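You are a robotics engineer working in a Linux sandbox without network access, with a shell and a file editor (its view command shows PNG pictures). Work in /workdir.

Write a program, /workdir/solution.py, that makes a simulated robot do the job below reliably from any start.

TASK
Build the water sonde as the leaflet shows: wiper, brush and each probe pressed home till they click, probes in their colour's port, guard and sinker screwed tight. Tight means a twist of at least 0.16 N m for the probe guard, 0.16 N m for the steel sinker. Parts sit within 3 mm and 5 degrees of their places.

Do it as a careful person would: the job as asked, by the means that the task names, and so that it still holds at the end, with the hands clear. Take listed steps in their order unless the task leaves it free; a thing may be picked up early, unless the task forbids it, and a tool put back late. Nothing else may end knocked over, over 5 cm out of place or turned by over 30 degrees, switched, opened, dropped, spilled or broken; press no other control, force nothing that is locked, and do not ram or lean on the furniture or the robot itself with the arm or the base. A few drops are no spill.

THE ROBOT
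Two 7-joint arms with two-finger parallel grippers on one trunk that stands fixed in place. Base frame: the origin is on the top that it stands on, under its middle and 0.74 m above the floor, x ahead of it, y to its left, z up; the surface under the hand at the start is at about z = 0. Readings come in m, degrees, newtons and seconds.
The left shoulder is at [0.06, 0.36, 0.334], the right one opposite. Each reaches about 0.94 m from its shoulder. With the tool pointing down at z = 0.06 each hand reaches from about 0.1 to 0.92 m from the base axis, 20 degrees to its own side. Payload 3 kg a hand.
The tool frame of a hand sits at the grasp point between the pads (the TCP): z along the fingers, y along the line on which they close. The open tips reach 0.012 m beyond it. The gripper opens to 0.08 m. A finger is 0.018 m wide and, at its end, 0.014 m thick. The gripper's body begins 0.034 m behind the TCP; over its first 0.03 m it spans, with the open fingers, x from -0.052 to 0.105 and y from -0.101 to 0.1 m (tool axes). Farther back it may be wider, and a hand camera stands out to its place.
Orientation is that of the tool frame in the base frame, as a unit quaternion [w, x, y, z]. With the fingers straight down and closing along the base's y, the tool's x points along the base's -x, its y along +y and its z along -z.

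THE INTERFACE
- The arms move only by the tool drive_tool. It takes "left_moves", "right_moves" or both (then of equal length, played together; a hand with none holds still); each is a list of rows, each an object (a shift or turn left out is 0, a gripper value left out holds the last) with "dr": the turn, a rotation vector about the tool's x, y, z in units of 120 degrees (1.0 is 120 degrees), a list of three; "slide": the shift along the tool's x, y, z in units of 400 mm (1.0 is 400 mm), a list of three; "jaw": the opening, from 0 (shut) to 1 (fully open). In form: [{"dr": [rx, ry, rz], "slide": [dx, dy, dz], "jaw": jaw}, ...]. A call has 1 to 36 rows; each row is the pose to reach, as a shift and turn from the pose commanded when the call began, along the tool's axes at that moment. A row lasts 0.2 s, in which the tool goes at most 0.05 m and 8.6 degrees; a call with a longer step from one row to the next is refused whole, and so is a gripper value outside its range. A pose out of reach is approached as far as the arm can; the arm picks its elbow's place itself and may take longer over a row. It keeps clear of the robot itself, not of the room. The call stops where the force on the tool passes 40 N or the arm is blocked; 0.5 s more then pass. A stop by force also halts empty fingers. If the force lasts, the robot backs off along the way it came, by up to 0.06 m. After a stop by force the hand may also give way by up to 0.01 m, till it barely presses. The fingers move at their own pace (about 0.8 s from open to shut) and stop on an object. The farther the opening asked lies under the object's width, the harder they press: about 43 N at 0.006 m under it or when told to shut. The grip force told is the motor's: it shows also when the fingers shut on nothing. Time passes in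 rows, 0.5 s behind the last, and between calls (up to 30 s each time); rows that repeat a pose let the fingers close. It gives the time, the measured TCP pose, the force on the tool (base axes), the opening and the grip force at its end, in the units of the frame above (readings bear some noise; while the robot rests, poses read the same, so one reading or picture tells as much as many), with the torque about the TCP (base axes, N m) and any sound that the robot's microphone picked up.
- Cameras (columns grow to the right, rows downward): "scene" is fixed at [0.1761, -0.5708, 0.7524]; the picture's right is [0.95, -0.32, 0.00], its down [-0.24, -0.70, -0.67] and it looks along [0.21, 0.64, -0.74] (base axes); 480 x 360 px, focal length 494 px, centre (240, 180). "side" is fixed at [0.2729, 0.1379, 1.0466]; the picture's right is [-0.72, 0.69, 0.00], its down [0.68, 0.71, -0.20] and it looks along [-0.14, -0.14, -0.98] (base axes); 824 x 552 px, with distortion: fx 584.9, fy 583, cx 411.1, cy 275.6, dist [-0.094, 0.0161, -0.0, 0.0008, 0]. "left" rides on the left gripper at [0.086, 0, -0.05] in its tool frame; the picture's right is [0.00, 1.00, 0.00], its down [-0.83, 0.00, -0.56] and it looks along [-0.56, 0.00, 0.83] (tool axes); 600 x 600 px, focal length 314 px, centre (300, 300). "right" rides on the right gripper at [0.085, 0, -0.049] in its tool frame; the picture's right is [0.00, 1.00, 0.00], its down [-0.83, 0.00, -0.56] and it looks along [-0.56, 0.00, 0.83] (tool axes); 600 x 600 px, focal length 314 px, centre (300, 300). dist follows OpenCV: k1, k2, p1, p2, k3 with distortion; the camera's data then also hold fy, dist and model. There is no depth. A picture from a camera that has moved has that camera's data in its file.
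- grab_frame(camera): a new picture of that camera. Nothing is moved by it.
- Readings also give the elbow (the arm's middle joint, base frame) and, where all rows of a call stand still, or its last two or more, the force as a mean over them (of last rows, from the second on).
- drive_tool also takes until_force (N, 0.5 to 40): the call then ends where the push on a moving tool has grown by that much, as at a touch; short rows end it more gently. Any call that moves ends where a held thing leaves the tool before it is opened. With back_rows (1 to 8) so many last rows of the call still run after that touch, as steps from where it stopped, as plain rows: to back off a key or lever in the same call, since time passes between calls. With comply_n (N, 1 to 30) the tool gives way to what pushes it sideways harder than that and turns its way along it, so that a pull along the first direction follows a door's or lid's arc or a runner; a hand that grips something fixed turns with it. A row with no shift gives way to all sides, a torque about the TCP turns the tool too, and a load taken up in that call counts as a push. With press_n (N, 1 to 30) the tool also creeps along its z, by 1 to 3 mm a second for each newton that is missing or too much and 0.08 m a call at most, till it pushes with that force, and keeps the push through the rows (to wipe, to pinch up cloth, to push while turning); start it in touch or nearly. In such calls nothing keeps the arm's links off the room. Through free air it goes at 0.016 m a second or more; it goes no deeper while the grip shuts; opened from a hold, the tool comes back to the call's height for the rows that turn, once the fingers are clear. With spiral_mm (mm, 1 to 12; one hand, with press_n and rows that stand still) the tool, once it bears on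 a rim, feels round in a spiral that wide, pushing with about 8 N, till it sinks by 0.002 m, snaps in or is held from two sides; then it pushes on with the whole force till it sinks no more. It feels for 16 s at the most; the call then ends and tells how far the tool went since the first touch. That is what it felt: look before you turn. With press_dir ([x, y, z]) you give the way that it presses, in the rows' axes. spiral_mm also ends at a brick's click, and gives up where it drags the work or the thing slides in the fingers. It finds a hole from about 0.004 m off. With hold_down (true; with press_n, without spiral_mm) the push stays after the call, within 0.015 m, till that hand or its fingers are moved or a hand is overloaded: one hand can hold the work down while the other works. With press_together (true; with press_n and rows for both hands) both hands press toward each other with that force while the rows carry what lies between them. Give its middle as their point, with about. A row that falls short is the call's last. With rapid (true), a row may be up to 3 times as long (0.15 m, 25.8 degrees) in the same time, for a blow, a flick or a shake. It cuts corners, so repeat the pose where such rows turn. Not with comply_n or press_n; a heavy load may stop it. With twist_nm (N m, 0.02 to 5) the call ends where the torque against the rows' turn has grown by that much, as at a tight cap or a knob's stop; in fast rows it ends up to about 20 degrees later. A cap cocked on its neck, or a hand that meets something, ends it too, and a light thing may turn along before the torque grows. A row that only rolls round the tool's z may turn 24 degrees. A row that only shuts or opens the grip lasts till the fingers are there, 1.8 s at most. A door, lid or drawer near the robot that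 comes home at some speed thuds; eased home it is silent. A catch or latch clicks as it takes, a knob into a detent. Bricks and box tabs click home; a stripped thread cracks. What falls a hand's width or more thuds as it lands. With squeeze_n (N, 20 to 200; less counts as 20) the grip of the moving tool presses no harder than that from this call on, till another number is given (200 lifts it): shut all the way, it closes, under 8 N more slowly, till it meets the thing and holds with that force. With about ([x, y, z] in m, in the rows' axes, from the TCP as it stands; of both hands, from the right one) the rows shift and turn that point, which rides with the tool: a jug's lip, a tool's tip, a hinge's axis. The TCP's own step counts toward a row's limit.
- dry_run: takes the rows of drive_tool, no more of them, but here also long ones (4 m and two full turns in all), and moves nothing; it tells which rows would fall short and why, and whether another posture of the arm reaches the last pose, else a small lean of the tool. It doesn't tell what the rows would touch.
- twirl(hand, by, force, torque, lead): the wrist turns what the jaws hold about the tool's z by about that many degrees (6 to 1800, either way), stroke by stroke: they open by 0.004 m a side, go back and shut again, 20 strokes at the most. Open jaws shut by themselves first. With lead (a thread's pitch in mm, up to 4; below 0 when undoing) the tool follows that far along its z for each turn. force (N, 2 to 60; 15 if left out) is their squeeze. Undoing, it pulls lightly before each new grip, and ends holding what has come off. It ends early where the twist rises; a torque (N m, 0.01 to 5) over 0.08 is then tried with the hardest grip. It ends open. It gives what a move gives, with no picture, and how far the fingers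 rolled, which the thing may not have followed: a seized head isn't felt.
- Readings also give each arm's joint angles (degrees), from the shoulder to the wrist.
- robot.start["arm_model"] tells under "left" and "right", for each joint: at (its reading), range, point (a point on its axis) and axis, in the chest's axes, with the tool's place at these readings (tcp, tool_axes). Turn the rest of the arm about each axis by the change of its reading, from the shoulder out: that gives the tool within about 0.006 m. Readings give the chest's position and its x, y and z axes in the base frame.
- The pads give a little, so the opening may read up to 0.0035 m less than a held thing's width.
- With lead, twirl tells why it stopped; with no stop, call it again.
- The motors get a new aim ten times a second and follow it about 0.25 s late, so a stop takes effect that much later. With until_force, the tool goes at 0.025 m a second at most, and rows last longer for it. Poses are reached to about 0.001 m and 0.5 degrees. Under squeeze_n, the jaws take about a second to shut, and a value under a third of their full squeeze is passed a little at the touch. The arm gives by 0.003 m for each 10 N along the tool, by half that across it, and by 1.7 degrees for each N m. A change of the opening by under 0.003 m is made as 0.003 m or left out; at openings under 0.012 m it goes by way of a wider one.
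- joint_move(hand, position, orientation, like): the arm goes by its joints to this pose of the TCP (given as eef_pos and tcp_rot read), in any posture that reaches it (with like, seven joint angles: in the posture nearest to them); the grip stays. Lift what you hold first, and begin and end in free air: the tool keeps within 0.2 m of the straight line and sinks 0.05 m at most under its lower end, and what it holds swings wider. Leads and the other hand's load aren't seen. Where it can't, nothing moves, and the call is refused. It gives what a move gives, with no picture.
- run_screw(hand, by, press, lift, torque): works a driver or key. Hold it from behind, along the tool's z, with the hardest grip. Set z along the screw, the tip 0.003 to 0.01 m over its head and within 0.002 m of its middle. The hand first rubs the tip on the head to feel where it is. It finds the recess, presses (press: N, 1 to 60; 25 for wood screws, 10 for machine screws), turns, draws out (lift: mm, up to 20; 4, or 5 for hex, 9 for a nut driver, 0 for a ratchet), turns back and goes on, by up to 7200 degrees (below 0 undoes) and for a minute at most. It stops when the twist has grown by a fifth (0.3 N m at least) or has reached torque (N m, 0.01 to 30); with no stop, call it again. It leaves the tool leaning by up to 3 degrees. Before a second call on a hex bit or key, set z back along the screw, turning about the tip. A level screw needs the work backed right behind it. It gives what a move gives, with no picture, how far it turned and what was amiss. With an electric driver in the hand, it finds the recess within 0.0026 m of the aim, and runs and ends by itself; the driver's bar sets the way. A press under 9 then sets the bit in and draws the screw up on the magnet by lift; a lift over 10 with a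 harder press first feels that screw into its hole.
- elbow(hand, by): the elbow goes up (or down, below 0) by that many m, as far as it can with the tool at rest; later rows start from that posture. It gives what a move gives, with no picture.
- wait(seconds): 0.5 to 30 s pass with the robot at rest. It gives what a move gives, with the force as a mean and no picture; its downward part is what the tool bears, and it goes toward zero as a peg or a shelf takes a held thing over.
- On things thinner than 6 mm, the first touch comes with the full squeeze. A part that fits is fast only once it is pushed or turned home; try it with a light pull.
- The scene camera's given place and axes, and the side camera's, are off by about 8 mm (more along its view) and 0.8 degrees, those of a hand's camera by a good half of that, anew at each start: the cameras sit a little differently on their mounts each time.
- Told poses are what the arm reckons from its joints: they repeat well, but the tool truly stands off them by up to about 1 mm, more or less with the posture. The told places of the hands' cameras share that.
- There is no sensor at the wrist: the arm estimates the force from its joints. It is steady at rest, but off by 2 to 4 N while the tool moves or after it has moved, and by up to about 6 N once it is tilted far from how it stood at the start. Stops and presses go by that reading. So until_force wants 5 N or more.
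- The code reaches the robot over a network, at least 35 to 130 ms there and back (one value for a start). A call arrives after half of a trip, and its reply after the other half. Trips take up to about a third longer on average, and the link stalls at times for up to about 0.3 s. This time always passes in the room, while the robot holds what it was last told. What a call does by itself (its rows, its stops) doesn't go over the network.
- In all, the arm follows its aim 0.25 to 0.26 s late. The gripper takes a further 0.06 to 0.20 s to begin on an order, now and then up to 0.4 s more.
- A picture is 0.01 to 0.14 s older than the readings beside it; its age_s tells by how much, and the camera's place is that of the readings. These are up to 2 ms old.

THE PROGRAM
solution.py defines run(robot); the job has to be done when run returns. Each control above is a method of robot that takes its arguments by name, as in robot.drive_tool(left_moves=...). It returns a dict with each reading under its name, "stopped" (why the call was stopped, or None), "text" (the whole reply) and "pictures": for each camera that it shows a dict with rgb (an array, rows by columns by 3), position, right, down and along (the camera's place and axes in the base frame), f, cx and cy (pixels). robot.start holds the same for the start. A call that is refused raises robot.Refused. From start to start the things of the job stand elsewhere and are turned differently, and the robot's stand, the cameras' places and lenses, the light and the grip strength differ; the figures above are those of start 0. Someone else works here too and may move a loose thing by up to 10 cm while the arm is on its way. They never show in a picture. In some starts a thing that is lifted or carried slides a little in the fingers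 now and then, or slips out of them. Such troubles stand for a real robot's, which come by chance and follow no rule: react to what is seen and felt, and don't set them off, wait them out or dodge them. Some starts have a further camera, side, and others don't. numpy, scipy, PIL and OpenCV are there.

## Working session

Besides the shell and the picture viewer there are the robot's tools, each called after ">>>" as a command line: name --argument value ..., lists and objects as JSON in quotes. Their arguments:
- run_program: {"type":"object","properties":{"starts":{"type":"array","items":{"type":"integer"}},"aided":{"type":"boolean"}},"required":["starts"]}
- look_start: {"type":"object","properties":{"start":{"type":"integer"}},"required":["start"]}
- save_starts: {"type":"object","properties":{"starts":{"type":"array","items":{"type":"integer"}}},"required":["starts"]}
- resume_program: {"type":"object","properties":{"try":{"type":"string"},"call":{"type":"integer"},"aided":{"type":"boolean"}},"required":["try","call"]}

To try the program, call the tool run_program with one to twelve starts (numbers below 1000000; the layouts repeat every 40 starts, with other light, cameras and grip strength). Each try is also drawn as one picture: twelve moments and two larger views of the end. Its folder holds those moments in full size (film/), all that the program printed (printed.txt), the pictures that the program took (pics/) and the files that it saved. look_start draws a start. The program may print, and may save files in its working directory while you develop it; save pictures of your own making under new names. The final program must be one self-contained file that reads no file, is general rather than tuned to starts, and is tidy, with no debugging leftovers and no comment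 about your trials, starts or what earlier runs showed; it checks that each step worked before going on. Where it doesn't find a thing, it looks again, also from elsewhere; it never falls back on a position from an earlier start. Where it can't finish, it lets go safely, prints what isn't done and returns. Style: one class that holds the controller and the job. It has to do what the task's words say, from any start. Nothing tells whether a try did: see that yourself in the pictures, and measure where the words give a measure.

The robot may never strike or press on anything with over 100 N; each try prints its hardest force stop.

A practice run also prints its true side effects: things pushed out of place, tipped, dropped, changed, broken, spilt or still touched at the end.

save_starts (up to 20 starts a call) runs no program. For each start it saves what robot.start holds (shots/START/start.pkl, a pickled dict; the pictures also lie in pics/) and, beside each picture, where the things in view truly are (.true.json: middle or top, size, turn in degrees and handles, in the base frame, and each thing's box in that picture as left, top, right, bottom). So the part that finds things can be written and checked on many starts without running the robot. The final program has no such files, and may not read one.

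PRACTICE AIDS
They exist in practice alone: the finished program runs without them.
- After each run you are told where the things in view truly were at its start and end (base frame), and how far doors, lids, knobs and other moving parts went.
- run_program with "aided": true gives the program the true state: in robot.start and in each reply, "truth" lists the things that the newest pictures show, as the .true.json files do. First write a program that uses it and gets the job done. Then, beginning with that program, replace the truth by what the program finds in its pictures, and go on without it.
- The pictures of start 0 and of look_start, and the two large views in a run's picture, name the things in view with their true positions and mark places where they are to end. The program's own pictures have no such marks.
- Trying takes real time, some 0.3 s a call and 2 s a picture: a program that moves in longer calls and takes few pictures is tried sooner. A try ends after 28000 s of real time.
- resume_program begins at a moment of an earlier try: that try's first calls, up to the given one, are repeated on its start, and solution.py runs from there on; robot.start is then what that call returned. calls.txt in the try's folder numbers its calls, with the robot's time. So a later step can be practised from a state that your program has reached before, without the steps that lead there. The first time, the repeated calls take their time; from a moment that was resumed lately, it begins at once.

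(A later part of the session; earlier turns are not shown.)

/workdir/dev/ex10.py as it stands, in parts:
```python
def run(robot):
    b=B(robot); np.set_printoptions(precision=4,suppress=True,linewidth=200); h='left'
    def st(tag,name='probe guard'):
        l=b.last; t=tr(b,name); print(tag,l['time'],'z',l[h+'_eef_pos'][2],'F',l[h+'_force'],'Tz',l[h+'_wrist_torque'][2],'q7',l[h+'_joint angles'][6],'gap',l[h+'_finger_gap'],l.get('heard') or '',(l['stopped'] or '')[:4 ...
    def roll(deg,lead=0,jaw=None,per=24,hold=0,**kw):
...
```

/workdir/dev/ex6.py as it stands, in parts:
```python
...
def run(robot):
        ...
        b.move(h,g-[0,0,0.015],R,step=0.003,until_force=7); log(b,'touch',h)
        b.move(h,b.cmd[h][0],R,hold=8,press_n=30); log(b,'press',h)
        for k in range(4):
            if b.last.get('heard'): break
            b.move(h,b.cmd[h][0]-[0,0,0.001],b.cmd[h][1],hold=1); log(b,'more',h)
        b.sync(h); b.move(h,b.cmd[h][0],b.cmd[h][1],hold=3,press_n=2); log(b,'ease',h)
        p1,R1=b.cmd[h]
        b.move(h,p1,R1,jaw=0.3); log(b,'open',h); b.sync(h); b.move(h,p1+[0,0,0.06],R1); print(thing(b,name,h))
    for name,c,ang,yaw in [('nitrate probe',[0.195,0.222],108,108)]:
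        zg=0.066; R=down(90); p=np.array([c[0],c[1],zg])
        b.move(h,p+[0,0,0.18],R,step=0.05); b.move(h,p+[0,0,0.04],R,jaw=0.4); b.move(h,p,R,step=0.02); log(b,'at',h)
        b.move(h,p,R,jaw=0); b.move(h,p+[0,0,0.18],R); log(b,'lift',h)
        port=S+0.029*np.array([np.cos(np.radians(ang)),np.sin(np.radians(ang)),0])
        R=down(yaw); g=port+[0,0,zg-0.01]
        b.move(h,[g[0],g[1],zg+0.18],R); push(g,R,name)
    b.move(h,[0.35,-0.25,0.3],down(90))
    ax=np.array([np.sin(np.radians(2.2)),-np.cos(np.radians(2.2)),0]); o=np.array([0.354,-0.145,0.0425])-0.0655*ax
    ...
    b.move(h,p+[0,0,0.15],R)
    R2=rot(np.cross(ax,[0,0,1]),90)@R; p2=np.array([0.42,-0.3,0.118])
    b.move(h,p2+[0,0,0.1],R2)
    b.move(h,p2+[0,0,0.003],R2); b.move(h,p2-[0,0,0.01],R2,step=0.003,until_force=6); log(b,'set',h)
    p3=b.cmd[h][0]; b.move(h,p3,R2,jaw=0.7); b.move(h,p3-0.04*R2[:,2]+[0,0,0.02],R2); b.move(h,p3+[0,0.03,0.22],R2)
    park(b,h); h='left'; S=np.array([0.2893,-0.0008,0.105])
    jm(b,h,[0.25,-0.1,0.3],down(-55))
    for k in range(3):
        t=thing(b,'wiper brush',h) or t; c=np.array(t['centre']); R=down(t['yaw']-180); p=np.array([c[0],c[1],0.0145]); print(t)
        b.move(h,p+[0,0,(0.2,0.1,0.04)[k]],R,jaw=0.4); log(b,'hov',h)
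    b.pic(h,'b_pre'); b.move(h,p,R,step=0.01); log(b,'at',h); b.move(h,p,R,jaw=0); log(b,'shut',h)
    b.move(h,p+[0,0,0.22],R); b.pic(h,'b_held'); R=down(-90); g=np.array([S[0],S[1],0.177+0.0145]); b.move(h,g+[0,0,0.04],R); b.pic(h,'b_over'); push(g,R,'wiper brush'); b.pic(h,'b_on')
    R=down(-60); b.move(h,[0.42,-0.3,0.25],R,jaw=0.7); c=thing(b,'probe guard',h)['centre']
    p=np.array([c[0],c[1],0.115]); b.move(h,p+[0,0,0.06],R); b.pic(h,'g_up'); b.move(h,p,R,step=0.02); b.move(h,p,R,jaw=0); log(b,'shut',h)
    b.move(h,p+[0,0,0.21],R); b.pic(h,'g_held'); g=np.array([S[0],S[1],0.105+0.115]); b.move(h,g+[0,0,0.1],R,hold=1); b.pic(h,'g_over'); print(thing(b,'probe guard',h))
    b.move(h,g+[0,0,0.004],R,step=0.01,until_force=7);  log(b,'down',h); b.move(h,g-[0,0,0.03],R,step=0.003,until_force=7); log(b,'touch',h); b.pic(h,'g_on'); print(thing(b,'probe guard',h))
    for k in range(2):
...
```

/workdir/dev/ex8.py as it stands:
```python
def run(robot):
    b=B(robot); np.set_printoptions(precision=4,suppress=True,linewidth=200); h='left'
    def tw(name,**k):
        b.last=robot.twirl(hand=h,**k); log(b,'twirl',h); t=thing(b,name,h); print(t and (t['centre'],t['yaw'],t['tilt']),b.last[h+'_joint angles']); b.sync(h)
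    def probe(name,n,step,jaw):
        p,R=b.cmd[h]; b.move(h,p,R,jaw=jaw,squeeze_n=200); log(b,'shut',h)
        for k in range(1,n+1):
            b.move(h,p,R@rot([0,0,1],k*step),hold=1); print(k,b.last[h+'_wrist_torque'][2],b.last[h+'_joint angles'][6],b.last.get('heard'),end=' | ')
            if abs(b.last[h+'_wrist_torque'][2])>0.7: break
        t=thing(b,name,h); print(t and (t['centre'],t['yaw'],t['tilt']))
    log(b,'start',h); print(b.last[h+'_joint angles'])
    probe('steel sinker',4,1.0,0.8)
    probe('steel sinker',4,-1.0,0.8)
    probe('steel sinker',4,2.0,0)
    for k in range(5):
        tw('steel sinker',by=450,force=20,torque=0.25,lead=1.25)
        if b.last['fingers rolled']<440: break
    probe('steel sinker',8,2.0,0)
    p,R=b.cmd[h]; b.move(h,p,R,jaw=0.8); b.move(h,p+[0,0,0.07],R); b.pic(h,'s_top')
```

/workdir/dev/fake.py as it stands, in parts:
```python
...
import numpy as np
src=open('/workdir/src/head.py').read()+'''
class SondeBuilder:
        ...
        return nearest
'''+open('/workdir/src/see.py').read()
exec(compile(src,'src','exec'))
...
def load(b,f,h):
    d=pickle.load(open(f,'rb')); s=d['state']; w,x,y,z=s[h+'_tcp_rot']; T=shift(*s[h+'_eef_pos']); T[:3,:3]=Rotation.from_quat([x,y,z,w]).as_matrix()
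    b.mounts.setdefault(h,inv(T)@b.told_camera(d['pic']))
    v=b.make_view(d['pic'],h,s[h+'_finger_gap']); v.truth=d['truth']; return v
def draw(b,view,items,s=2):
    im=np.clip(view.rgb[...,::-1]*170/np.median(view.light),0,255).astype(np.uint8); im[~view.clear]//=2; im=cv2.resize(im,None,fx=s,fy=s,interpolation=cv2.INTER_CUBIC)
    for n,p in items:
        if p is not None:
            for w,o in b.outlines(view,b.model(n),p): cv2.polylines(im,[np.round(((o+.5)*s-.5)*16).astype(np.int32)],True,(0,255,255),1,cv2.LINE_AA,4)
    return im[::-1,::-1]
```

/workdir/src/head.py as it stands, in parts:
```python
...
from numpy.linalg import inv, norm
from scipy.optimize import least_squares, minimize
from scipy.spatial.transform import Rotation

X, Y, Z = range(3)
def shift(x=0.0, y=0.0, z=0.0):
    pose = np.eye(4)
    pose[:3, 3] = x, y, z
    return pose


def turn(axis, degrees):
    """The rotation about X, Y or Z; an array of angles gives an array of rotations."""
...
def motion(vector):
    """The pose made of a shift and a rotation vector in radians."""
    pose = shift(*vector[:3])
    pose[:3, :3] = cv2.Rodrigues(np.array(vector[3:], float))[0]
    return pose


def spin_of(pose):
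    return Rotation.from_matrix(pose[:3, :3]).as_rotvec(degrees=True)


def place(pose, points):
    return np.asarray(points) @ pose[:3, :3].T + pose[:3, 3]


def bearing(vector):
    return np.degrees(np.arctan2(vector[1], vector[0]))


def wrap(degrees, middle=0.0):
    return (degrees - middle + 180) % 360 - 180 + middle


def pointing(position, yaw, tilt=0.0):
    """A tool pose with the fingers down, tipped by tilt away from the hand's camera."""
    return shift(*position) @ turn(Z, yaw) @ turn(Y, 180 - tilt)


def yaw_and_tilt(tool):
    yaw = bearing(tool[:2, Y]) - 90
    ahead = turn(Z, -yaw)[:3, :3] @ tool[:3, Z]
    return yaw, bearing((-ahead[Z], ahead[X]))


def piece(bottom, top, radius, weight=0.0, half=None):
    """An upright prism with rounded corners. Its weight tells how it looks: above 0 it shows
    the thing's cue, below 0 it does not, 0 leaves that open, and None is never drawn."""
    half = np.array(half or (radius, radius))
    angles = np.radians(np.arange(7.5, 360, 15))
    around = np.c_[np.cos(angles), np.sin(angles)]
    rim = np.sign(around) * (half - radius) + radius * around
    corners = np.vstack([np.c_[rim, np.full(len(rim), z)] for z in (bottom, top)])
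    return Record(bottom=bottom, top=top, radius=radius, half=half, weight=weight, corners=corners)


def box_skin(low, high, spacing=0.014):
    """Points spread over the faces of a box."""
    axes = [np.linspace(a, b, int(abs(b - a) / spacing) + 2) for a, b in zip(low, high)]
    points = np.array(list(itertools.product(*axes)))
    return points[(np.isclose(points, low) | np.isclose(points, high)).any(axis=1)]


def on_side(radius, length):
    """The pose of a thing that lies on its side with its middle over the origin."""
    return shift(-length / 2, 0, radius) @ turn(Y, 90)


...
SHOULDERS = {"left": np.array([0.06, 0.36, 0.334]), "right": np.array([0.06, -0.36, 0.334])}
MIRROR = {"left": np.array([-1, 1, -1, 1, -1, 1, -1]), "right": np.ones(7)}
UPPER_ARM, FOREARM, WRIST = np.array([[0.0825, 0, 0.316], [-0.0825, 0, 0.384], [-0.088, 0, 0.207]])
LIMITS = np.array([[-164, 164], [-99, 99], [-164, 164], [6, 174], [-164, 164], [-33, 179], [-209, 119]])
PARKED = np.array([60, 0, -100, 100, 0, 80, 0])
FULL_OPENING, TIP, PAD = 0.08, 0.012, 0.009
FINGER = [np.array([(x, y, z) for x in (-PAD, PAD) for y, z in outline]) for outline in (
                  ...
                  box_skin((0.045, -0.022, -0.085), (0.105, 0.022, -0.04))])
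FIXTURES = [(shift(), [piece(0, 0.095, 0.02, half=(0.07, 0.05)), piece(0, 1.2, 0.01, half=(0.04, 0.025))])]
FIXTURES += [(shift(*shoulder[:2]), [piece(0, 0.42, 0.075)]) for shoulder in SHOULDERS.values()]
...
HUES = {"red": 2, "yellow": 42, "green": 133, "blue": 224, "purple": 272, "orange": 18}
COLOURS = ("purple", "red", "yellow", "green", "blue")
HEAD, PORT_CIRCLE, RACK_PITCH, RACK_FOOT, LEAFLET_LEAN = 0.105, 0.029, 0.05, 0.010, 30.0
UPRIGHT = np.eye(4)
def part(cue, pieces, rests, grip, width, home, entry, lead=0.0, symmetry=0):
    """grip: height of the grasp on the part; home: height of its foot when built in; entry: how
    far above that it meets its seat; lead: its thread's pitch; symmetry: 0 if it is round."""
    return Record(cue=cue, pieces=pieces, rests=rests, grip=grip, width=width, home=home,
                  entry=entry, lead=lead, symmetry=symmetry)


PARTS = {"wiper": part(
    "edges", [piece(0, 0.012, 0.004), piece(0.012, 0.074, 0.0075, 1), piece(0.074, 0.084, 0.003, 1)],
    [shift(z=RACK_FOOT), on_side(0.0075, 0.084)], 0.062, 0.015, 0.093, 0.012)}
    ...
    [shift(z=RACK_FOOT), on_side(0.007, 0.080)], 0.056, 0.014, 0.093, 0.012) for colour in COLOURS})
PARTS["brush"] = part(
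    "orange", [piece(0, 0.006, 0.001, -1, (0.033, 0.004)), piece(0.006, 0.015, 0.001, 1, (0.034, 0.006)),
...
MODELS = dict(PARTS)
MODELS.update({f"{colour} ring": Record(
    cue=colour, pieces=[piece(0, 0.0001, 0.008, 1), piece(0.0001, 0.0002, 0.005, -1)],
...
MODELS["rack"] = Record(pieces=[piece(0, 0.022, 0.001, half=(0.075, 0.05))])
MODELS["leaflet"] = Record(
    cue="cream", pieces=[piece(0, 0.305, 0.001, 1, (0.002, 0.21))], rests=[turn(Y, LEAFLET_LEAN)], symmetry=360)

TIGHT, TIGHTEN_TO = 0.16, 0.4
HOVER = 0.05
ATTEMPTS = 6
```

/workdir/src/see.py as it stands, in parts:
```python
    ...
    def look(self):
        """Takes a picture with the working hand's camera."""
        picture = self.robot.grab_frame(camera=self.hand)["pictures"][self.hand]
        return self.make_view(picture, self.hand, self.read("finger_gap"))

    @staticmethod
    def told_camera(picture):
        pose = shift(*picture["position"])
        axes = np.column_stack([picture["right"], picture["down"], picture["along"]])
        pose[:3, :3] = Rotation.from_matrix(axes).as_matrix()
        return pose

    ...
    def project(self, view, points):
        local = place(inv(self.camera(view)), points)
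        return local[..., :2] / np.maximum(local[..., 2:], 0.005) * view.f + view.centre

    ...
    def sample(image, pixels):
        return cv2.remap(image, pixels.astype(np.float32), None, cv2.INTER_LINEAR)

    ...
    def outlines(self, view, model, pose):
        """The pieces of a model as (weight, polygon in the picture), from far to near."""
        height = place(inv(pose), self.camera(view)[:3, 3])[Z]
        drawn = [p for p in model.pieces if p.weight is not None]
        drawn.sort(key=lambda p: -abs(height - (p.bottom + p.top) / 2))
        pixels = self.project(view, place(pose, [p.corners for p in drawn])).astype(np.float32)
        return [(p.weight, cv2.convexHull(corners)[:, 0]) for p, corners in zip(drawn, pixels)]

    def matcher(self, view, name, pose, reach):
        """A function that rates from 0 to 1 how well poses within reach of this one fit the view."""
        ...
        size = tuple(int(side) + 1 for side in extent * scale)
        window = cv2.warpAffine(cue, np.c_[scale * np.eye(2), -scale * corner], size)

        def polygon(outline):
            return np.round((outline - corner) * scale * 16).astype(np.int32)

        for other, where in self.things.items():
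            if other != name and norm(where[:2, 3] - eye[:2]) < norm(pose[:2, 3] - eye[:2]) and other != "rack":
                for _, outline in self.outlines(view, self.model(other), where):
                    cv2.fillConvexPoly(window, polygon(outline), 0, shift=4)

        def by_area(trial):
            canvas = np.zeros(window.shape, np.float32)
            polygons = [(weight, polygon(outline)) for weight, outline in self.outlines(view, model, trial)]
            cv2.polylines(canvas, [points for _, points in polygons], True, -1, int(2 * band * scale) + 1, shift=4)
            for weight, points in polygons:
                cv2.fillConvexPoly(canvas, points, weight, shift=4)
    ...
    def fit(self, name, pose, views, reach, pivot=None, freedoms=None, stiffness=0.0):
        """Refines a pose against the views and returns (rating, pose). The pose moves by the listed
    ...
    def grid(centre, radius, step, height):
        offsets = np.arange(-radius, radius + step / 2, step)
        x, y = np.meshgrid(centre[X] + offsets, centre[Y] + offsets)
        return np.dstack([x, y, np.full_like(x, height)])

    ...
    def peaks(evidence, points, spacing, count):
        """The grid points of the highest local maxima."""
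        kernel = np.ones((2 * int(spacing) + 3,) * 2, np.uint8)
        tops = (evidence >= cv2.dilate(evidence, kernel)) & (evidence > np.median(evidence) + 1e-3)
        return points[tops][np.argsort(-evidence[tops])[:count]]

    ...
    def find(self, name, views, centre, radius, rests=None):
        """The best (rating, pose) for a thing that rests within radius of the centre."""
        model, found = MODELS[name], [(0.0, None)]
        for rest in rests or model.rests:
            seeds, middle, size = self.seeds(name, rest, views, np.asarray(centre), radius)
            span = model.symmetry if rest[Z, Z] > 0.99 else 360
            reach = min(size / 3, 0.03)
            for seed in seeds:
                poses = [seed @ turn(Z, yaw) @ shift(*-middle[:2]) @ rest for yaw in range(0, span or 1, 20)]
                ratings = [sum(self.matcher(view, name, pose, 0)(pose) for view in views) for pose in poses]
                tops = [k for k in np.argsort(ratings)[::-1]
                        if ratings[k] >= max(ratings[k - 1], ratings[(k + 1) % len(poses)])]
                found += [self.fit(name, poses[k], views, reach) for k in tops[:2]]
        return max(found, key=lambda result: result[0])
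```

View /workdir/start0/pics/000_scene.png

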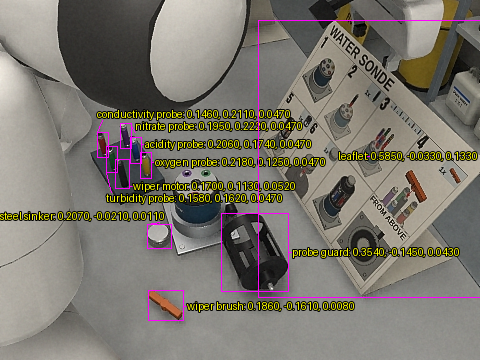

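```bash
cd /workdir/dev; cat > t1.py <<'E'
from fake import *
NM={'brush':'wiper brush','guard':'probe guard','sinker':'steel sinker','purple probe':'nitrate probe','leaflet':'leaflet'}
ims=[]
for s,ks in((42,(1,2,3)),(44,(1,2,3)),(48,(1,2,3)),(49,(0,1))):
    b=SondeBuilder(); V=[load(b,f'/workdir/runs/015_start{s}/v{k}.pkl','right') for k in ks]
    T=[t for v in V for t in v.truth]; c=[0.3,-0.53 if s==49 else 0]; items=[]
    for n in NM:
        t0=time.time(); q,p=b.find(n,V,[0.55,c[1]] if n=='leaflet' else c,0.25 if n=='leaflet' else 0.48); t=min((t for t in T if t['name']==NM[n]),key=lambda t:abs(t['centre'][1]-c[1]),default=dict(centre=[0,0,0],yaw=0))
        mid=place(p,[0,0,0.0655 if n=='guard' else 0])
        print(s,n,round(q,2),mid[:2],(mid-t['centre'])[:2]*1e3,round(bearing(p[:2,Y])-90),t['yaw'],round(time.time()-t0,1)); items.append((n,p))
    ims.append(draw(b,V[1 if s!=49 else 0],items,s=1.2))
cv2.imwrite('/tmp/g.png',np.vstack([np.hstack(ims[:2]),np.hstack(ims[2:])]))
E
python t1.py
```

```text
42 brush 0.51 [ 0.3643 -0.3783] [-2.7478 -0.3204] 50 -130.0 1.0
42 guard 0.64 [ 0.451  -0.0472] [-2.023   1.8352] -62 28.0 2.0
42 sinker 0.53 [ 0.2816 -0.2631] [-3.4371 -0.1151] 0 -150.0 0.7
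42 purple probe 0.24 [0.2142 0.1646] [-2.7976  2.6443] 0 -112.0 1.2
42 leaflet 0.14 [ 0.6789 -0.031 ] [  74.9234 -671.023 ] -72 -90.0 0.1
44 brush 0.53 [ 0.2897 -0.2895] [-2.3323  1.4744] -205 155.0 0.8
44 guard 0.51 [ 0.1835 -0.1681] [-1.5277  2.9096] -63 20.0 2.0
44 sinker 0.48 [ 0.3727 -0.2255] [-3.2995  1.5308] 0 84.0 0.7
44 purple probe 0.45 [0.3078 0.2896] [-2.1713 -0.389 ] 0 -87.0 1.8
44 leaflet 0.49 [0.4082 0.0418] [-102.8478    5.781 ] -5 -97.0 0.1
48 brush 0.79 [ 0.3289 -0.2225] [1.8527 1.4555] -209 -29.0 0.7
48 guard 0.3 [ 0.5261 -0.0018] [382.0703   4.1864] -181 -147.0 1.8
48 sinker 0.37 [ 0.494  -0.2201] [1.0354 1.9168] 0 -131.0 0.6
48 purple probe 0.39 [0.2936 0.2903] [1.6024 1.2932] 0 -120.0 1.2
48 leaflet 0.43 [0.4488 0.0456] [-155.2254 -694.4298] 2 -90.0 0.2
49 brush 0.78 [ 0.3879 -0.385 ] [ 4.8711 -2.9753] -250 -70.0 0.5
49 guard 0.47 [ 0.4247 -0.6777] [21.6694 10.3433] 7 -82.0 1.2
49 sinker 0.46 [ 0.2528 -0.6916] [4.7969 2.412 ] 0 115.0 0.4
49 purple probe 0.55 [ 0.2952 -0.2968] [ 6.1979 -2.7595] 0 -74.0 0.6
49 leaflet 0.19 [ 0.7232 -0.3606] [ 723.2266 -360.6426] -102 0 0.1
```

View /tmp/g.png

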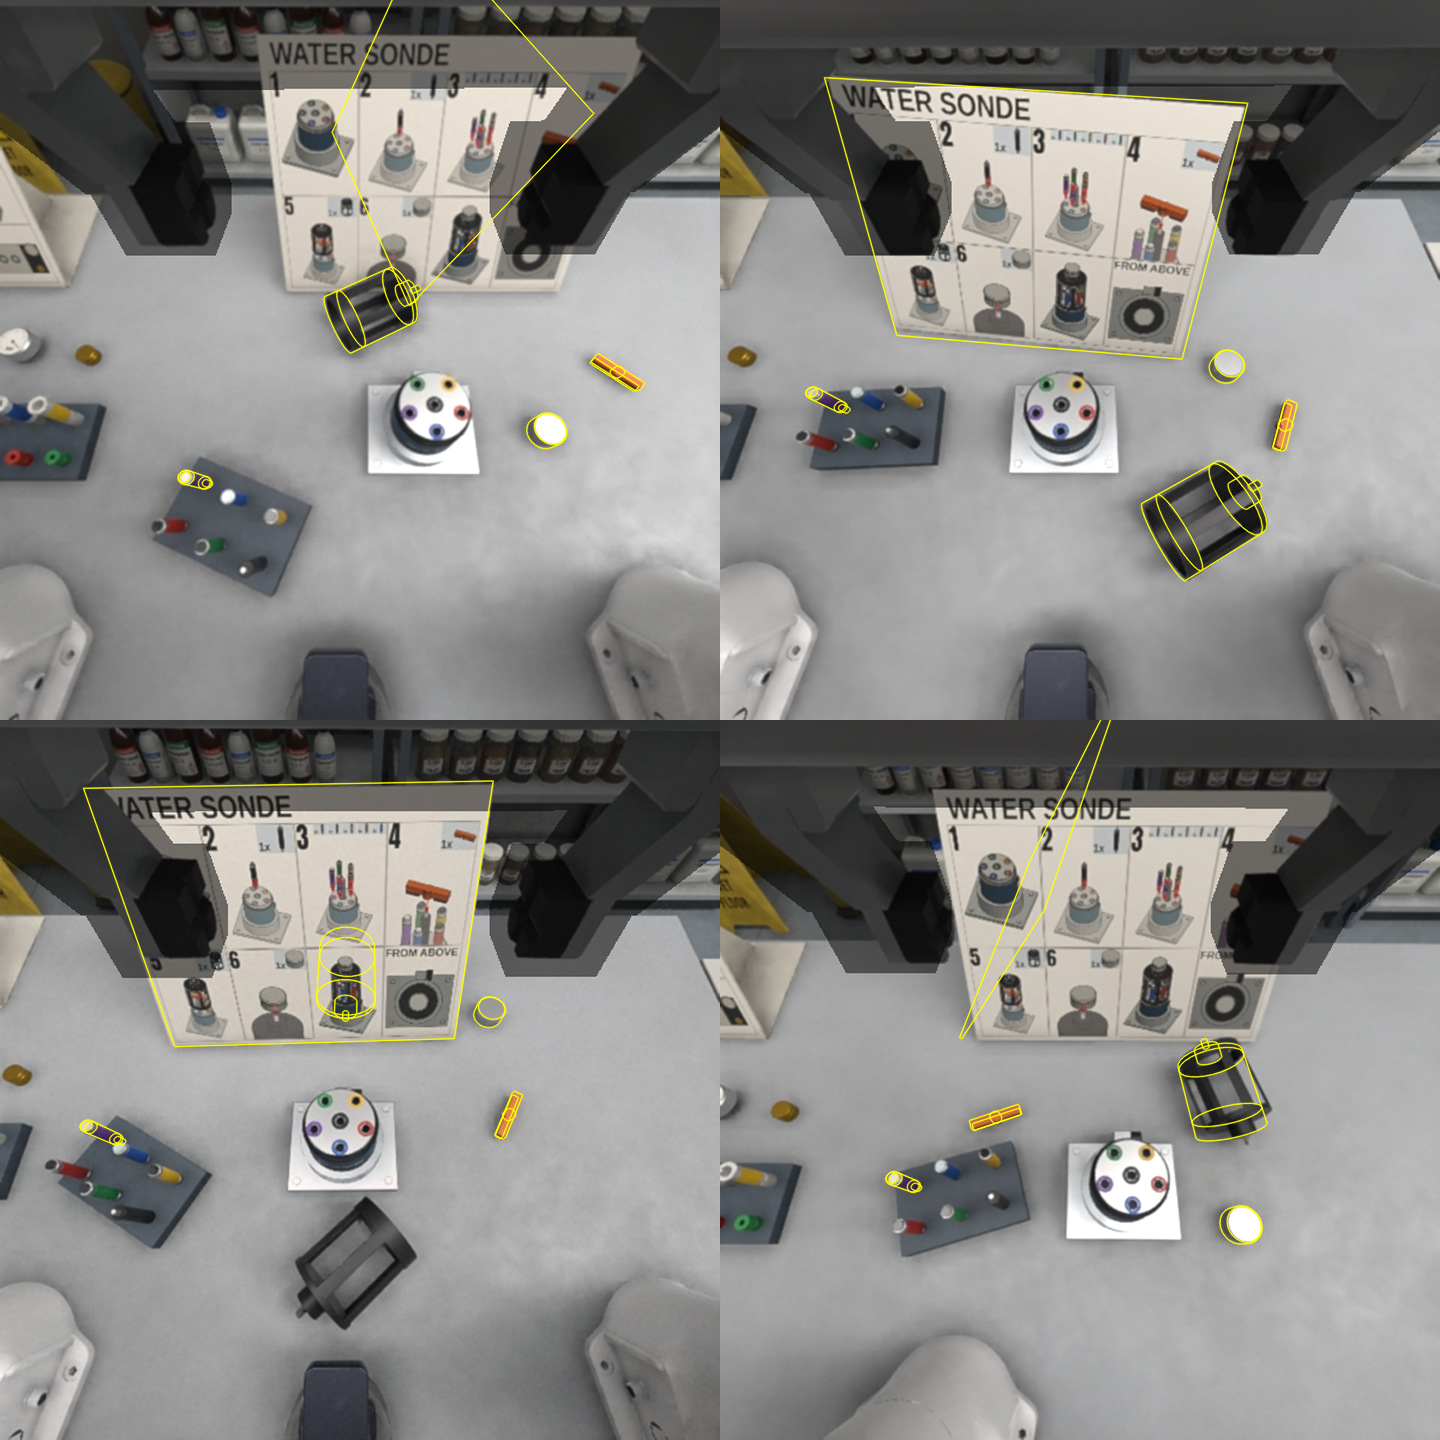

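```bash
cd /workdir; df -h /workdir | tail -1; python - <<'E'
import re
s=open('src/head.py').read()
s=s.replace("from scipy.optimize import least_squares, minimize\nfrom scipy.spatial.transform import Rotation\n","from scipy.optimize import least_squares, linear_sum_assignment, minimize\nfrom scipy.spatial.transform import Rotation, Slerp\n")
a=s.index("def yaw_and_tilt"); b=s.index("def piece(")
s=s[:a]+'''def apart(first, second):
    """How far one pose is from another, as a length and an angle."""
    change = inv(first) @ second
    return norm(change[:3, 3]), norm(spin_of(change))


'''+s[b:]
s=s.replace('''def on_side(radius, length):''','''def finger_skin(outline):
    """Points spread over a stretch of a finger that has this outline in the tool's y and z."""
    edges = np.linspace(outline, np.roll(outline, 1, axis=0), 4, endpoint=False).reshape(-1, 2)
    return np.array([(x, y, z) for x in (-0.009, 0, 0.009) for y, z in edges])


def on_side(radius, length):''')
a=s.index("FULL_OPENING, TIP, PAD"); b=s.index("FIXTURES = [(shift(), ")
s=s[:a]+'''STROKE = {"left": (95, -190), "right": (-190, 95)}
FULL_OPENING, HIGH = 0.08, 0.45
FINGER = [finger_skin([(0, 0.010), (0.015, 0.010), (0.015, -0.006), (0, -0.006)]),
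          finger_skin([(0.008, -0.006), (0.016, -0.006), (0.027, -0.022), (0.013, -0.022)]),
          finger_skin([(0.013, -0.022), (0.027, -0.022), (0.027, -0.036), (0.006, -0.036), (0.006, -0.029)])]
PALM = np.vstack([box_skin((-0.032, -0.101, -0.11), (0.032, 0.101, -0.034)),
                  box_skin((-0.052, -0.03, -0.10), (-0.032, 0.03, -0.04)),
                  box_skin((0.045, -0.022, -0.085), (0.105, 0.022, -0.04)),
                  box_skin((-0.045, -0.045, -0.28), (0.045, 0.045, -0.11), 0.04)])
'''+s[b:]
s=s.replace('COLOURS = ("purple", "red", "yellow", "green", "blue")','COLOURS = ("red", "yellow", "green", "blue", "purple")')
s=s.replace("HEAD, PORT_CIRCLE, RACK_PITCH, RACK_FOOT, LEAFLET_LEAN = 0.105, 0.029, 0.05, 0.010, 30.0",
"HEAD, PORT_CIRCLE, RACK_FOOT, THREAD_TURNS = 0.105, 0.029, 0.010, 3\nRACK_CELLS = np.array([(x, y, RACK_FOOT) for x in (-0.05, 0, 0.05) for y in (-0.025, 0.025)])")
a=s.index('MODELS["leaflet"]')
s=s[:a]+'''MODELS["leaflet"] = Record(
    cue="cream", pieces=[piece(0, 0.305, 0.001, 1, (0.002, 0.21))], rests=[turn(Y, 30)], symmetry=360)
MODELS["easel"] = Record(pieces=[piece(0, 0.05 * k, 0.001, None, (0.195 - 0.029 * k, 0.21)) for k in range(1, 6)])

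SURVEY = {"left": (0.22, 0.0), "right": (-0.5, -0.26, -0.02)}
CALIBRATION = ((0, 0.25, 0.0), (80, 0.17, 0.01), (0, 0.17, -0.02), (-85, 0.24, 0.03), (-170, 0.18, 0.0))
HOVER, SLACK = 0.05, 0.016
TWIST, ATTEMPTS = 0.3, 6
'''
open('src/head.py','w').write(s)
E
cat > src/move.py <<'E'


class SondeBuilder:
    """Drives one arm at a time, with the other one parked, and builds the sonde with it."""

    def __init__(self, robot):
        self.robot, self.reply = robot, robot.start
        self.troubles = (RuntimeError, robot.Refused)
        self.hand = self.held = None
        self.clicked = False
        self.things, self.built, self.lost = {}, [], set()
        self.seats, self.ports, self.casts, self.failed_grasps = {}, {}, {}, []
        self.corrections = {hand: np.eye(4) for hand in SHOULDERS}
        self.mounts = {hand: inv(self.tool(hand)) @ self.told_camera(robot.start["pictures"][hand])
                       for hand in SHOULDERS}

    def read(self, name, hand=None):
        return np.array(self.reply[f"{hand or self.hand}_{name}"])

    def tool(self, hand=None):
        pose = shift(*self.read("eef_pos", hand))
        pose[:3, :3] = Rotation.from_quat(np.roll(self.read("tcp_rot", hand), -1)).as_matrix()
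        return pose

    # ---------------------------------------------------------------- the arm and its room

    @staticmethod
    def links(hand, joints):
        """The poses of the elbow, the wrist and the tool for one set of joint readings or many."""
        q = (joints * MIRROR[hand]).T
        elbow = shift(*SHOULDERS[hand]) @ turn(Z, q[0]) @ turn(Y, q[1]) @ turn(Z, q[2]) @ shift(*UPPER_ARM)
        wrist = elbow @ turn(Y, q[3]) @ shift(*FOREARM)
        return elbow, wrist, wrist @ turn(Z, q[4]) @ turn(Y, q[5]) @ shift(*WRIST) @ turn(Z, q[6])

    @staticmethod
    def postures(hand, tool):
        """The joint readings that put the tool at this pose, for every few degrees of the last joint."""
        q7 = np.arange(*LIMITS[6], 3.0) * MIRROR[hand][6]
        wrist = tool @ turn(Z, -q7) @ shift(*-WRIST)
        reach = np.einsum("nji,nj->in", wrist[:, :3, :3], wrist[:, :3, 3] - SHOULDERS[hand])
        upper, fore, found = norm(UPPER_ARM), norm(FOREARM), []
        with np.errstate(invalid="ignore"):
            bend = np.arccos((norm(reach, axis=0) ** 2 - upper ** 2 - fore ** 2) / (2 * upper * fore))
            q4 = np.degrees(bend) + bearing(UPPER_ARM[[Z, X]]) - bearing(FOREARM[[Z, X]])
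            chord = (turn(Y, -q4)[:, :3, :3] @ UPPER_ARM + FOREARM).T
            swing = np.degrees(np.arccos(chord[Z] / np.hypot(reach[X], reach[Z])))
            for side, lean in itertools.product((1, -1), repeat=2):
                q6 = side * swing - bearing(reach[[Z, X]])
                q5 = bearing(chord) - bearing(np.einsum("nij,jn->in", turn(Y, q6)[:, :3, :3], reach))
                arm = wrist @ turn(Y, -q6) @ turn(Z, -q5) @ turn(Y, -q4)
                q2 = lean * np.degrees(np.arccos(arm[:, Z, Z]))
                q1, q3 = bearing(lean * arm[:, :2, Z].T), bearing((-lean * arm[:, Z, X], lean * arm[:, Z, Y]))
                found.append(np.column_stack([q1, q2, q3, q4, q5, q6, q7]))
            joints = wrap(np.vstack(found) * MIRROR[hand], LIMITS.mean(axis=1))
            return joints[((joints > LIMITS[:, 0] + 3) & (joints < LIMITS[:, 1] - 3)).all(axis=1)]

    def strain(self, hand, joints):
        """How awkward postures are: near limits, twisted, with a low elbow or with links near things."""
        margins = np.minimum(joints - LIMITS[:, 0], LIMITS[:, 1] - joints)
        elbow, wrist, _ = (pose[:, :3, 3] for pose in self.links(hand, joints))
        room = self.distance(np.linspace(elbow, wrist, 5).reshape(-1, 3)).reshape(5, -1).min(axis=0)
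        room = np.minimum(room, wrist[:, Z])
        return ((np.maximum(20 - margins, 0) ** 2).sum(axis=1) / 100 + (np.maximum(0.09 - room, 0) / 0.015) ** 2
                + (joints[:, 0] / 150) ** 2 + (joints[:, 2] / 70) ** 2 + (joints[:, 4] / 80) ** 4
                + (np.maximum(20 - joints[:, 5], 0) / 10) ** 2 + 3 * (0.66 - elbow[:, Z]))

    def posture(self, hand, tool):
        """The easiest way to hold the tool at this pose, as (strain, joint readings)."""
        joints = self.postures(hand, tool)
        if not len(joints):
            return np.inf, None
        strains = self.strain(hand, joints)
        return strains.min(), joints[strains.argmin()]

    @staticmethod
    def fingers(gap):
        return [(points + [0, gap / 2, 0]) * [1, side, 1] for points in FINGER for side in (1, -1)]

    def body(self, gap):
        """Points on the hand and on what it holds, in the tool's frame."""
        load = [place(self.held.offset, p.corners) for p in PARTS[self.held.name].pieces] if self.held else []
        return np.vstack([PALM] + self.fingers(gap) + load)

    @staticmethod
    def distance_to(solids, points):
        """For each point, the distance to the nearest of the (pose, pieces); 0.2 at most."""
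        nearest = np.full(len(points), 0.2)
        for pose, pieces in solids:
            local = place(inv(pose), points)
            near = np.abs(local[:, :2]).max(axis=1) < 0.15 + max(p.half.max() for p in pieces)
            x, y, z = local[near].T
            for p in pieces:
                dx, dy = np.abs(x) - p.half[X] + p.radius, np.abs(y) - p.half[Y] + p.radius
                side = np.hypot(np.maximum(dx, 0), np.maximum(dy, 0)) - p.radius
                end = np.maximum(p.bottom - z, z - p.top)
                nearest[near] = np.minimum(nearest[near], np.hypot(np.maximum(side, 0), np.maximum(end, 0)))
        return nearest

    def distance(self, points, skip=(), fixtures=FIXTURES):
        things = [(pose, MODELS[name].pieces) for name, pose in self.things.items() if name not in skip]
        return self.distance_to(things + list(fixtures), points)

    # ---------------------------------------------------------------- moving

    def drive(self, changes, opening=None, **options):
        """Plays rows, each a shift and a rotation vector in the tool's axes. Returns why it stopped, if it did."""
        rows = [{"slide": [float(v) / 0.4 for v in row[:3]], "dr": [float(v) / 120 for v in row[3:]]}
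                for row in changes]
        if opening is not None:
            rows[0]["jaw"] = float(min(opening / FULL_OPENING, 1))
        self.reply = self.robot.drive_tool(**{f"{self.hand}_moves": rows}, **options)
        self.clicked |= any(sound in str(self.reply.get("heard")) for sound in ("snap", "click"))
        if self.held and opening is None and not self.holds(self.held.name):
            raise RuntimeError("it slipped out of the fingers")
        return self.reply["stopped"]

    def holds(self, name):
        return abs(self.read("finger_gap") - PARTS[name].width) < 0.0045

    def set_jaws(self, opening):
        self.drive(np.zeros((1, 6)), opening)

    def change_to(self, pose):
        change = inv(self.tool()) @ pose
        return np.r_[change[:3, 3], spin_of(change)]

    def follow(self, *legs, opening=None):
        """Moves through free air along lists of poses, with a short rest at the end of each."""
        path, last = [], self.tool()
        for leg in legs:
            poses = np.array([last, *leg])
            steps = [max(np.divide(apart(a, b), (0.044, 7.5))) + 1e-6 for a, b in zip(poses, poses[1:])]
            marks = np.r_[0, np.cumsum(steps)]
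            stops = np.linspace(0, marks[-1], int(marks[-1]) + 2)[1:]
            rows = np.tile(np.eye(4), (len(stops), 1, 1))
            rows[:, :3, :3] = Slerp(marks, Rotation.from_matrix(poses[:, :3, :3]))(stops).as_matrix()
            rows[:, :3, 3] = np.column_stack([np.interp(stops, marks, poses[:, axis, 3]) for axis in range(3)])
            path += [*rows] + [poses[-1]] * int(len(rows) > 1 and leg is not legs[-1])
            last = poses[-1]
        for start in range(0, len(path), 22):
            changes = [self.change_to(pose) for pose in path[start:start + 22]]
            if norm(changes[0][:3]) > 0.0495 or norm(changes[0][3:]) > 8.5:
                return False
            stopped = self.drive(changes, opening)
            if stopped:
                raise RuntimeError(stopped)
        return max(np.divide(apart(self.tool(), last), (0.004, 2))) < 1

    def settle(self, target):
        """A short move that ends within a fraction of a millimetre of the target."""
        for _ in range(3):
            if max(np.divide(apart(self.tool(), target), (0.0003, 0.25))) > 1:
                self.follow([target])

    def rise(self, height):
        if self.tool()[Z, 3] < height - 0.005:
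            self.follow([shift(z=height - self.tool()[Z, 3]) @ self.tool()])

    def swing(self, joints):
        """Moves by the joints, high above everything."""
        self.rise(HIGH)
        tool = self.links(self.hand, joints)[2]
        rotation = np.roll(Rotation.from_matrix(tool[:3, :3]).as_quat(), 1)
        self.reply = self.robot.joint_move(hand=self.hand, position=tool[:3, 3].tolist(),
                                           orientation=rotation.tolist(), like=np.float64(joints).tolist())

    def use(self, hand):
        """Makes this the working hand and parks the other one."""
        if hand != self.hand:
            self.hand = next(other for other in SHOULDERS if other != hand)
            self.swing(PARKED)
            self.hand = hand

    def route(self, target, joints):
        """Up, across as the joints would go, and down, at the lowest height that clears everything."""
        across = self.links(self.hand, np.linspace(self.read("joint angles"), joints, 16))[2]
        across[0], across[-1] = self.tool(), target
        body = self.body(max(self.read("finger_gap"), 0.03))
        for height in np.arange(max(across[0, Z, 3], target[Z, 3]), 0.7, 0.02):
            across[:, Z, 3] = height
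            points = np.vstack([place(pose, body) for pose in across])
            if min(points[:, Z].min() - 0.02, self.distance(points, fixtures=()).min()) > 0.016:
                break
        return across[:1], across[1:], [target]

    def can_sink(self, depth):
        slide = self.change_to(shift(z=-depth) @ self.tool())[:3] / 0.4
        reply = self.robot.dry_run(**{f"{self.hand}_moves": [{"slide": slide.tolist()}]})
        return "fall short" not in reply["text"]

    def travel(self, target, opening=None, depth=0.0):
        """Goes over everything to the target, in a posture from which the tool can sink by depth."""
        joints = self.posture(self.hand, shift(z=-depth) @ target)[1]
        above = self.postures(self.hand, shift(z=max(HIGH - target[Z, 3], 0)) @ target)
        if joints is None:
            raise RuntimeError("a pose is out of reach")
        now = self.read("joint angles")
        twisted = np.abs((joints - now)[[2, 4]]).max() > 75
        for by_joints in (twisted, True):
            if by_joints and len(above):
                self.swing(above[norm(above - joints, axis=1).argmin()])
            if self.follow(*self.route(target, joints), opening=opening) and (not depth or self.can_sink(depth)):
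                return
        raise RuntimeError("a pose is out of reach")

    def lower(self, depth, force=7):
        """Sinks by depth or until something is touched, and tells whether it was."""
        change = self.change_to(shift(z=-depth) @ self.tool())
        count = min(int(depth / 0.004) + 1, 36)
        return bool(self.drive(np.linspace(0, change, count + 1)[1:], until_force=force))

    def press(self, force, rows, **options):
        """Pushes straight down with this force."""
        down = -self.tool()[Z, :3]
        self.drive(np.zeros((rows, 6)), press_n=force, press_dir=down.tolist(), **options)

    def roll(self, degrees, step=23.0, lead=0.0, **options):
        """Turns the tool about its z, following a thread's lead, and returns how far it went."""
        count = min(int(abs(degrees) / step) + 1, 36)
        degrees = np.clip(degrees, -step * count, step * count)
        before = self.tool()
        stopped = self.drive(np.linspace(0, [0, 0, lead * degrees / 360, 0, 0, degrees], count + 1)[1:], **options)
        return wrap(bearing((inv(before) @ self.tool())[:2, X]), degrees / 2), stopped
E
cat > src/job.py <<'E'

    # ---------------------------------------------------------------- finding the things

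    def look_from(self, tool):
        self.travel(tool, FULL_OPENING)
        return self.look()

    def look_over(self, point, aside, height=0.33):
        """A picture of a place from a little to its side, with a calibrated hand that gets there easily."""
        span = {hand: norm(point[:2] - SHOULDERS[hand][:2]) for hand in self.seats}
        self.use(min(span, key=lambda hand: abs(span[hand] - 0.4) - 0.25 * (hand == self.hand)))
        way = point[:2] - SHOULDERS[self.hand][:2]
        yaw = bearing(way)
        spot = place(shift(*SHOULDERS[self.hand][:2]) @ turn(Z, yaw), (np.clip(norm(way), 0.33, 0.62), aside, height))
        spot[X] = max(spot[X], 0.22)
        return self.look_from(pointing(spot, yaw, -10))

    def find_rings(self, views):
        """The five port rings by colour, from the view that shows them best; None if none shows them."""
        step, best = 0.002, (0.1, None, None)
        circle = np.uint8(np.abs(np.hypot(*np.mgrid[-18:19, -18:19]) - PORT_CIRCLE / step) < 2)
        for view in views:
            points = self.grid(view.tool[:3, 3], 0.34, step, HEAD)
            pixels = self.project(view, points)
            layers = [cv2.GaussianBlur(np.maximum(self.sample(self.cue(view, colour), pixels), 0), (0, 0), 2.5)
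                      for colour in COLOURS]
            evidence = np.min([cv2.dilate(layer, circle) for layer in layers], axis=0)
            if evidence.max() > best[0]:
                best = evidence.max(), view, points[evidence > 0.9 * evidence.max()][0]
        _, view, centre = best
        found = {colour: self.find(f"{colour} ring", [view], centre, 0.045) for colour in COLOURS} if view else {}
        if found and all(rating > 0.15 for rating, _ in found.values()):
            return {colour: pose[:3, 3] for colour, (_, pose) in found.items()}
        return None

    def calibrate(self, rings):
        """Looks at the rings from all round, then solves for the camera's mount and the sonde's pose."""
        hand, centre = self.hand, np.mean(list(rings.values()), axis=0)
        angles = {colour: bearing(centre - ring) for colour, ring in rings.items()}
        yaw = np.degrees(np.angle(np.exp(5j * np.radians(list(angles.values()))).sum())) / 5
        ports = {colour: turn(Z, 72 * round((angle - yaw) / 72)) @ shift(-PORT_CIRCLE)
                 for colour, angle in angles.items()}
        values, sightings = np.r_[np.zeros(6), centre[:2], np.radians(yaw)], []

        def adopt(values):
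            self.corrections[hand] = motion(values[:6])
            self.things["sonde"] = motion([*values[6:8], 0, 0, 0, values[8]])
            return {colour: place(self.things["sonde"] @ port, (0, 0, HEAD)) for colour, port in ports.items()}

        def errors(values):
            rings = adopt(values)
            misses = [self.project(view, rings[colour]) - pixel for view, colour, pixel in sightings]
            return np.r_[np.ravel(misses), values[:3] / 0.012, values[3:6] / 0.025]

        for roll, height, aside in CALIBRATION:
            rings, heading = adopt(values), bearing(centre - SHOULDERS[hand]) - roll * MIRROR[hand][6]
            view = self.look_from(pointing((*values[6:8], height), heading) @ shift(aside, aside))
            for colour, ring in rings.items():
                rating, pose = self.find(f"{colour} ring", [view], ring, 0.02)
                if rating > 0.4:
                    sightings.append((view, colour, self.project(view, pose[:3, 3])))
            values = least_squares(errors, values, x_scale=0.001, loss="soft_l1").x
        if len(sightings) < 15 or np.median(np.abs(errors(values))) > 1.5:
            raise RuntimeError("the port rings are not seen clearly")
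        self.seats[hand], self.ports = self.things["sonde"], ports

    def find_leaflet(self, views):
        """Notes the leaflet's easel, which the arms must keep away from."""
        poses = [shift(x, y) @ self.things["sonde"] @ MODELS["leaflet"].rests[0]
                 for x in np.arange(0.08, 0.3, 0.04) for y in np.arange(-0.25, 0.26, 0.05)]
        pose = max(poses, key=lambda pose: self.rate("leaflet", pose, views))
        for _ in range(2):
            rating, pose = self.fit("leaflet", pose, views, 0.03)
        if rating > 0.2:
            self.things["leaflet"] = pose
            self.things["easel"] = pose @ inv(MODELS["leaflet"].rests[0]) @ shift(0.195)

    def find_rack(self, views, centre, radius):
        """Finds the probes that stand in the rack by their colours, and the wiper in the remaining cell."""
        names = [name for name in PARTS if name.endswith("probe") and name not in self.built]
        rating, anchor = self.find(names[-1], views, centre, radius, PARTS[names[-1]].rests[:1])
        if rating < SEEN:
            return
        racks = [shift(*anchor[:2, 3]) @ turn(Z, yaw) @ shift(*-cell[:2])
                 for cell in RACK_CELLS[:3] for yaw in range(0, 360, 3)]
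        sleeves = np.array([place(rack, RACK_CELLS) for rack in racks]).reshape(-1, 1, 3)
        sleeves = sleeves + np.linspace((0, 0, 0.03), (0, 0, 0.06), 5)
        evidence = np.stack([sum(self.sample(self.cue(view, PARTS[name].cue), self.project(view, sleeves)).sum(axis=1)
                                 for view in views).reshape(len(racks), -1) for name in names], axis=1)
        best = np.argmax([table[linear_sum_assignment(-table)].sum() for table in evidence])
        rack, cells = racks[best], list(linear_sum_assignment(-evidence[best])[1])
        found = {}
        for name, cell in zip(names, cells):
            rating, pose = self.fit(name, shift(*place(rack, RACK_CELLS[cell])), views, 0.004)
            if rating > SEEN:
                self.note(name, pose)
                found[cell] = complex(*pose[:2, 3])
        if len(found) > 2:
            seen, ideal = np.array(list(found.values())), RACK_CELLS[list(found)] @ (1, 1j, 0)
            yaw = np.angle(np.vdot(ideal - ideal.mean(), seen - seen.mean()))
            middle = np.mean(seen - ideal * np.exp(1j * yaw))
            self.things["rack"] = motion([middle.real, middle.imag, 0, 0, 0, yaw])
        if len(found) == len(COLOURS) and "wiper" not in self.built:
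            pose = shift(*place(self.things["rack"], np.delete(RACK_CELLS, cells, axis=0)[0]))
            if self.rate("wiper", pose, views) > SEEN:
                self.note("wiper", pose)

    def note(self, name, pose):
        self.things[name] = pose
        self.lost.discard(name)

    def recognise(self, name, views, centre, radius):
        """Notes a part if the views show it within radius of the centre."""
        if name in RACKED:
            self.find_rack(views, centre, radius + 0.1)
        if name in self.lost or name not in RACKED:
            rating, pose = self.find(name, views, centre, radius)
            if rating > SEEN:
                self.note(name, pose)

    def survey(self):
        """Finds the sonde, calibrates each hand that reaches it, and finds everything round it."""
        views = []
        for hand, ahead in itertools.product(SHOULDERS, (0.27, 0.36)):
            if hand not in self.seats and (ahead == 0.27 or not self.seats and hand == "right"):
                self.use(hand)
                own = [self.look_from(pointing((ahead, y, 0.43), 0, -10)) for y in SURVEY[hand]]
                rings = self.find_rings(own)
                if rings and max(norm(ring - SHOULDERS[hand]) for ring in rings.values()) < 0.75:
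                    self.calibrate(rings)
                    views += own
        if not self.seats:
            raise RuntimeError("the sonde is not found")
        centre = self.things["sonde"][:3, 3]
        self.lost = set(PARTS)
        self.find_leaflet(views)
        self.find_rack(views, centre, WORKSPACE)
        for name in ("guard", "brush", "sinker"):
            self.recognise(name, views, centre, WORKSPACE)

    def locate(self, name):
        """Looks for a part where it was last, then in ever wider circles."""
        self.lost.add(name)
        sonde = self.things["sonde"][:3, 3]
        last = self.middle(name) if name in self.things else sonde
        places = [last, last] + [sonde + (x, y, 0) for x, y in ((0, -0.2), (0, 0.2), (-0.12, 0), (0.12, -0.3))]
        for count, point in enumerate(places):
            views = [self.look_over(point, aside, 0.43 if count else 0.33) for aside in (-0.05, 0.05)]
            self.recognise(name, views, point, 0.3 if count else 0.13)
            if name not in self.lost:
                for other in set(self.things) & set(PARTS) - {name, *self.built, *RACKED}:
                    if norm(self.middle(other) - self.middle(name)) < 0.25:
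                        self.recognise(other, views, self.middle(other), 0.12)
                return
        raise RuntimeError("it is not found")

    def middle(self, name):
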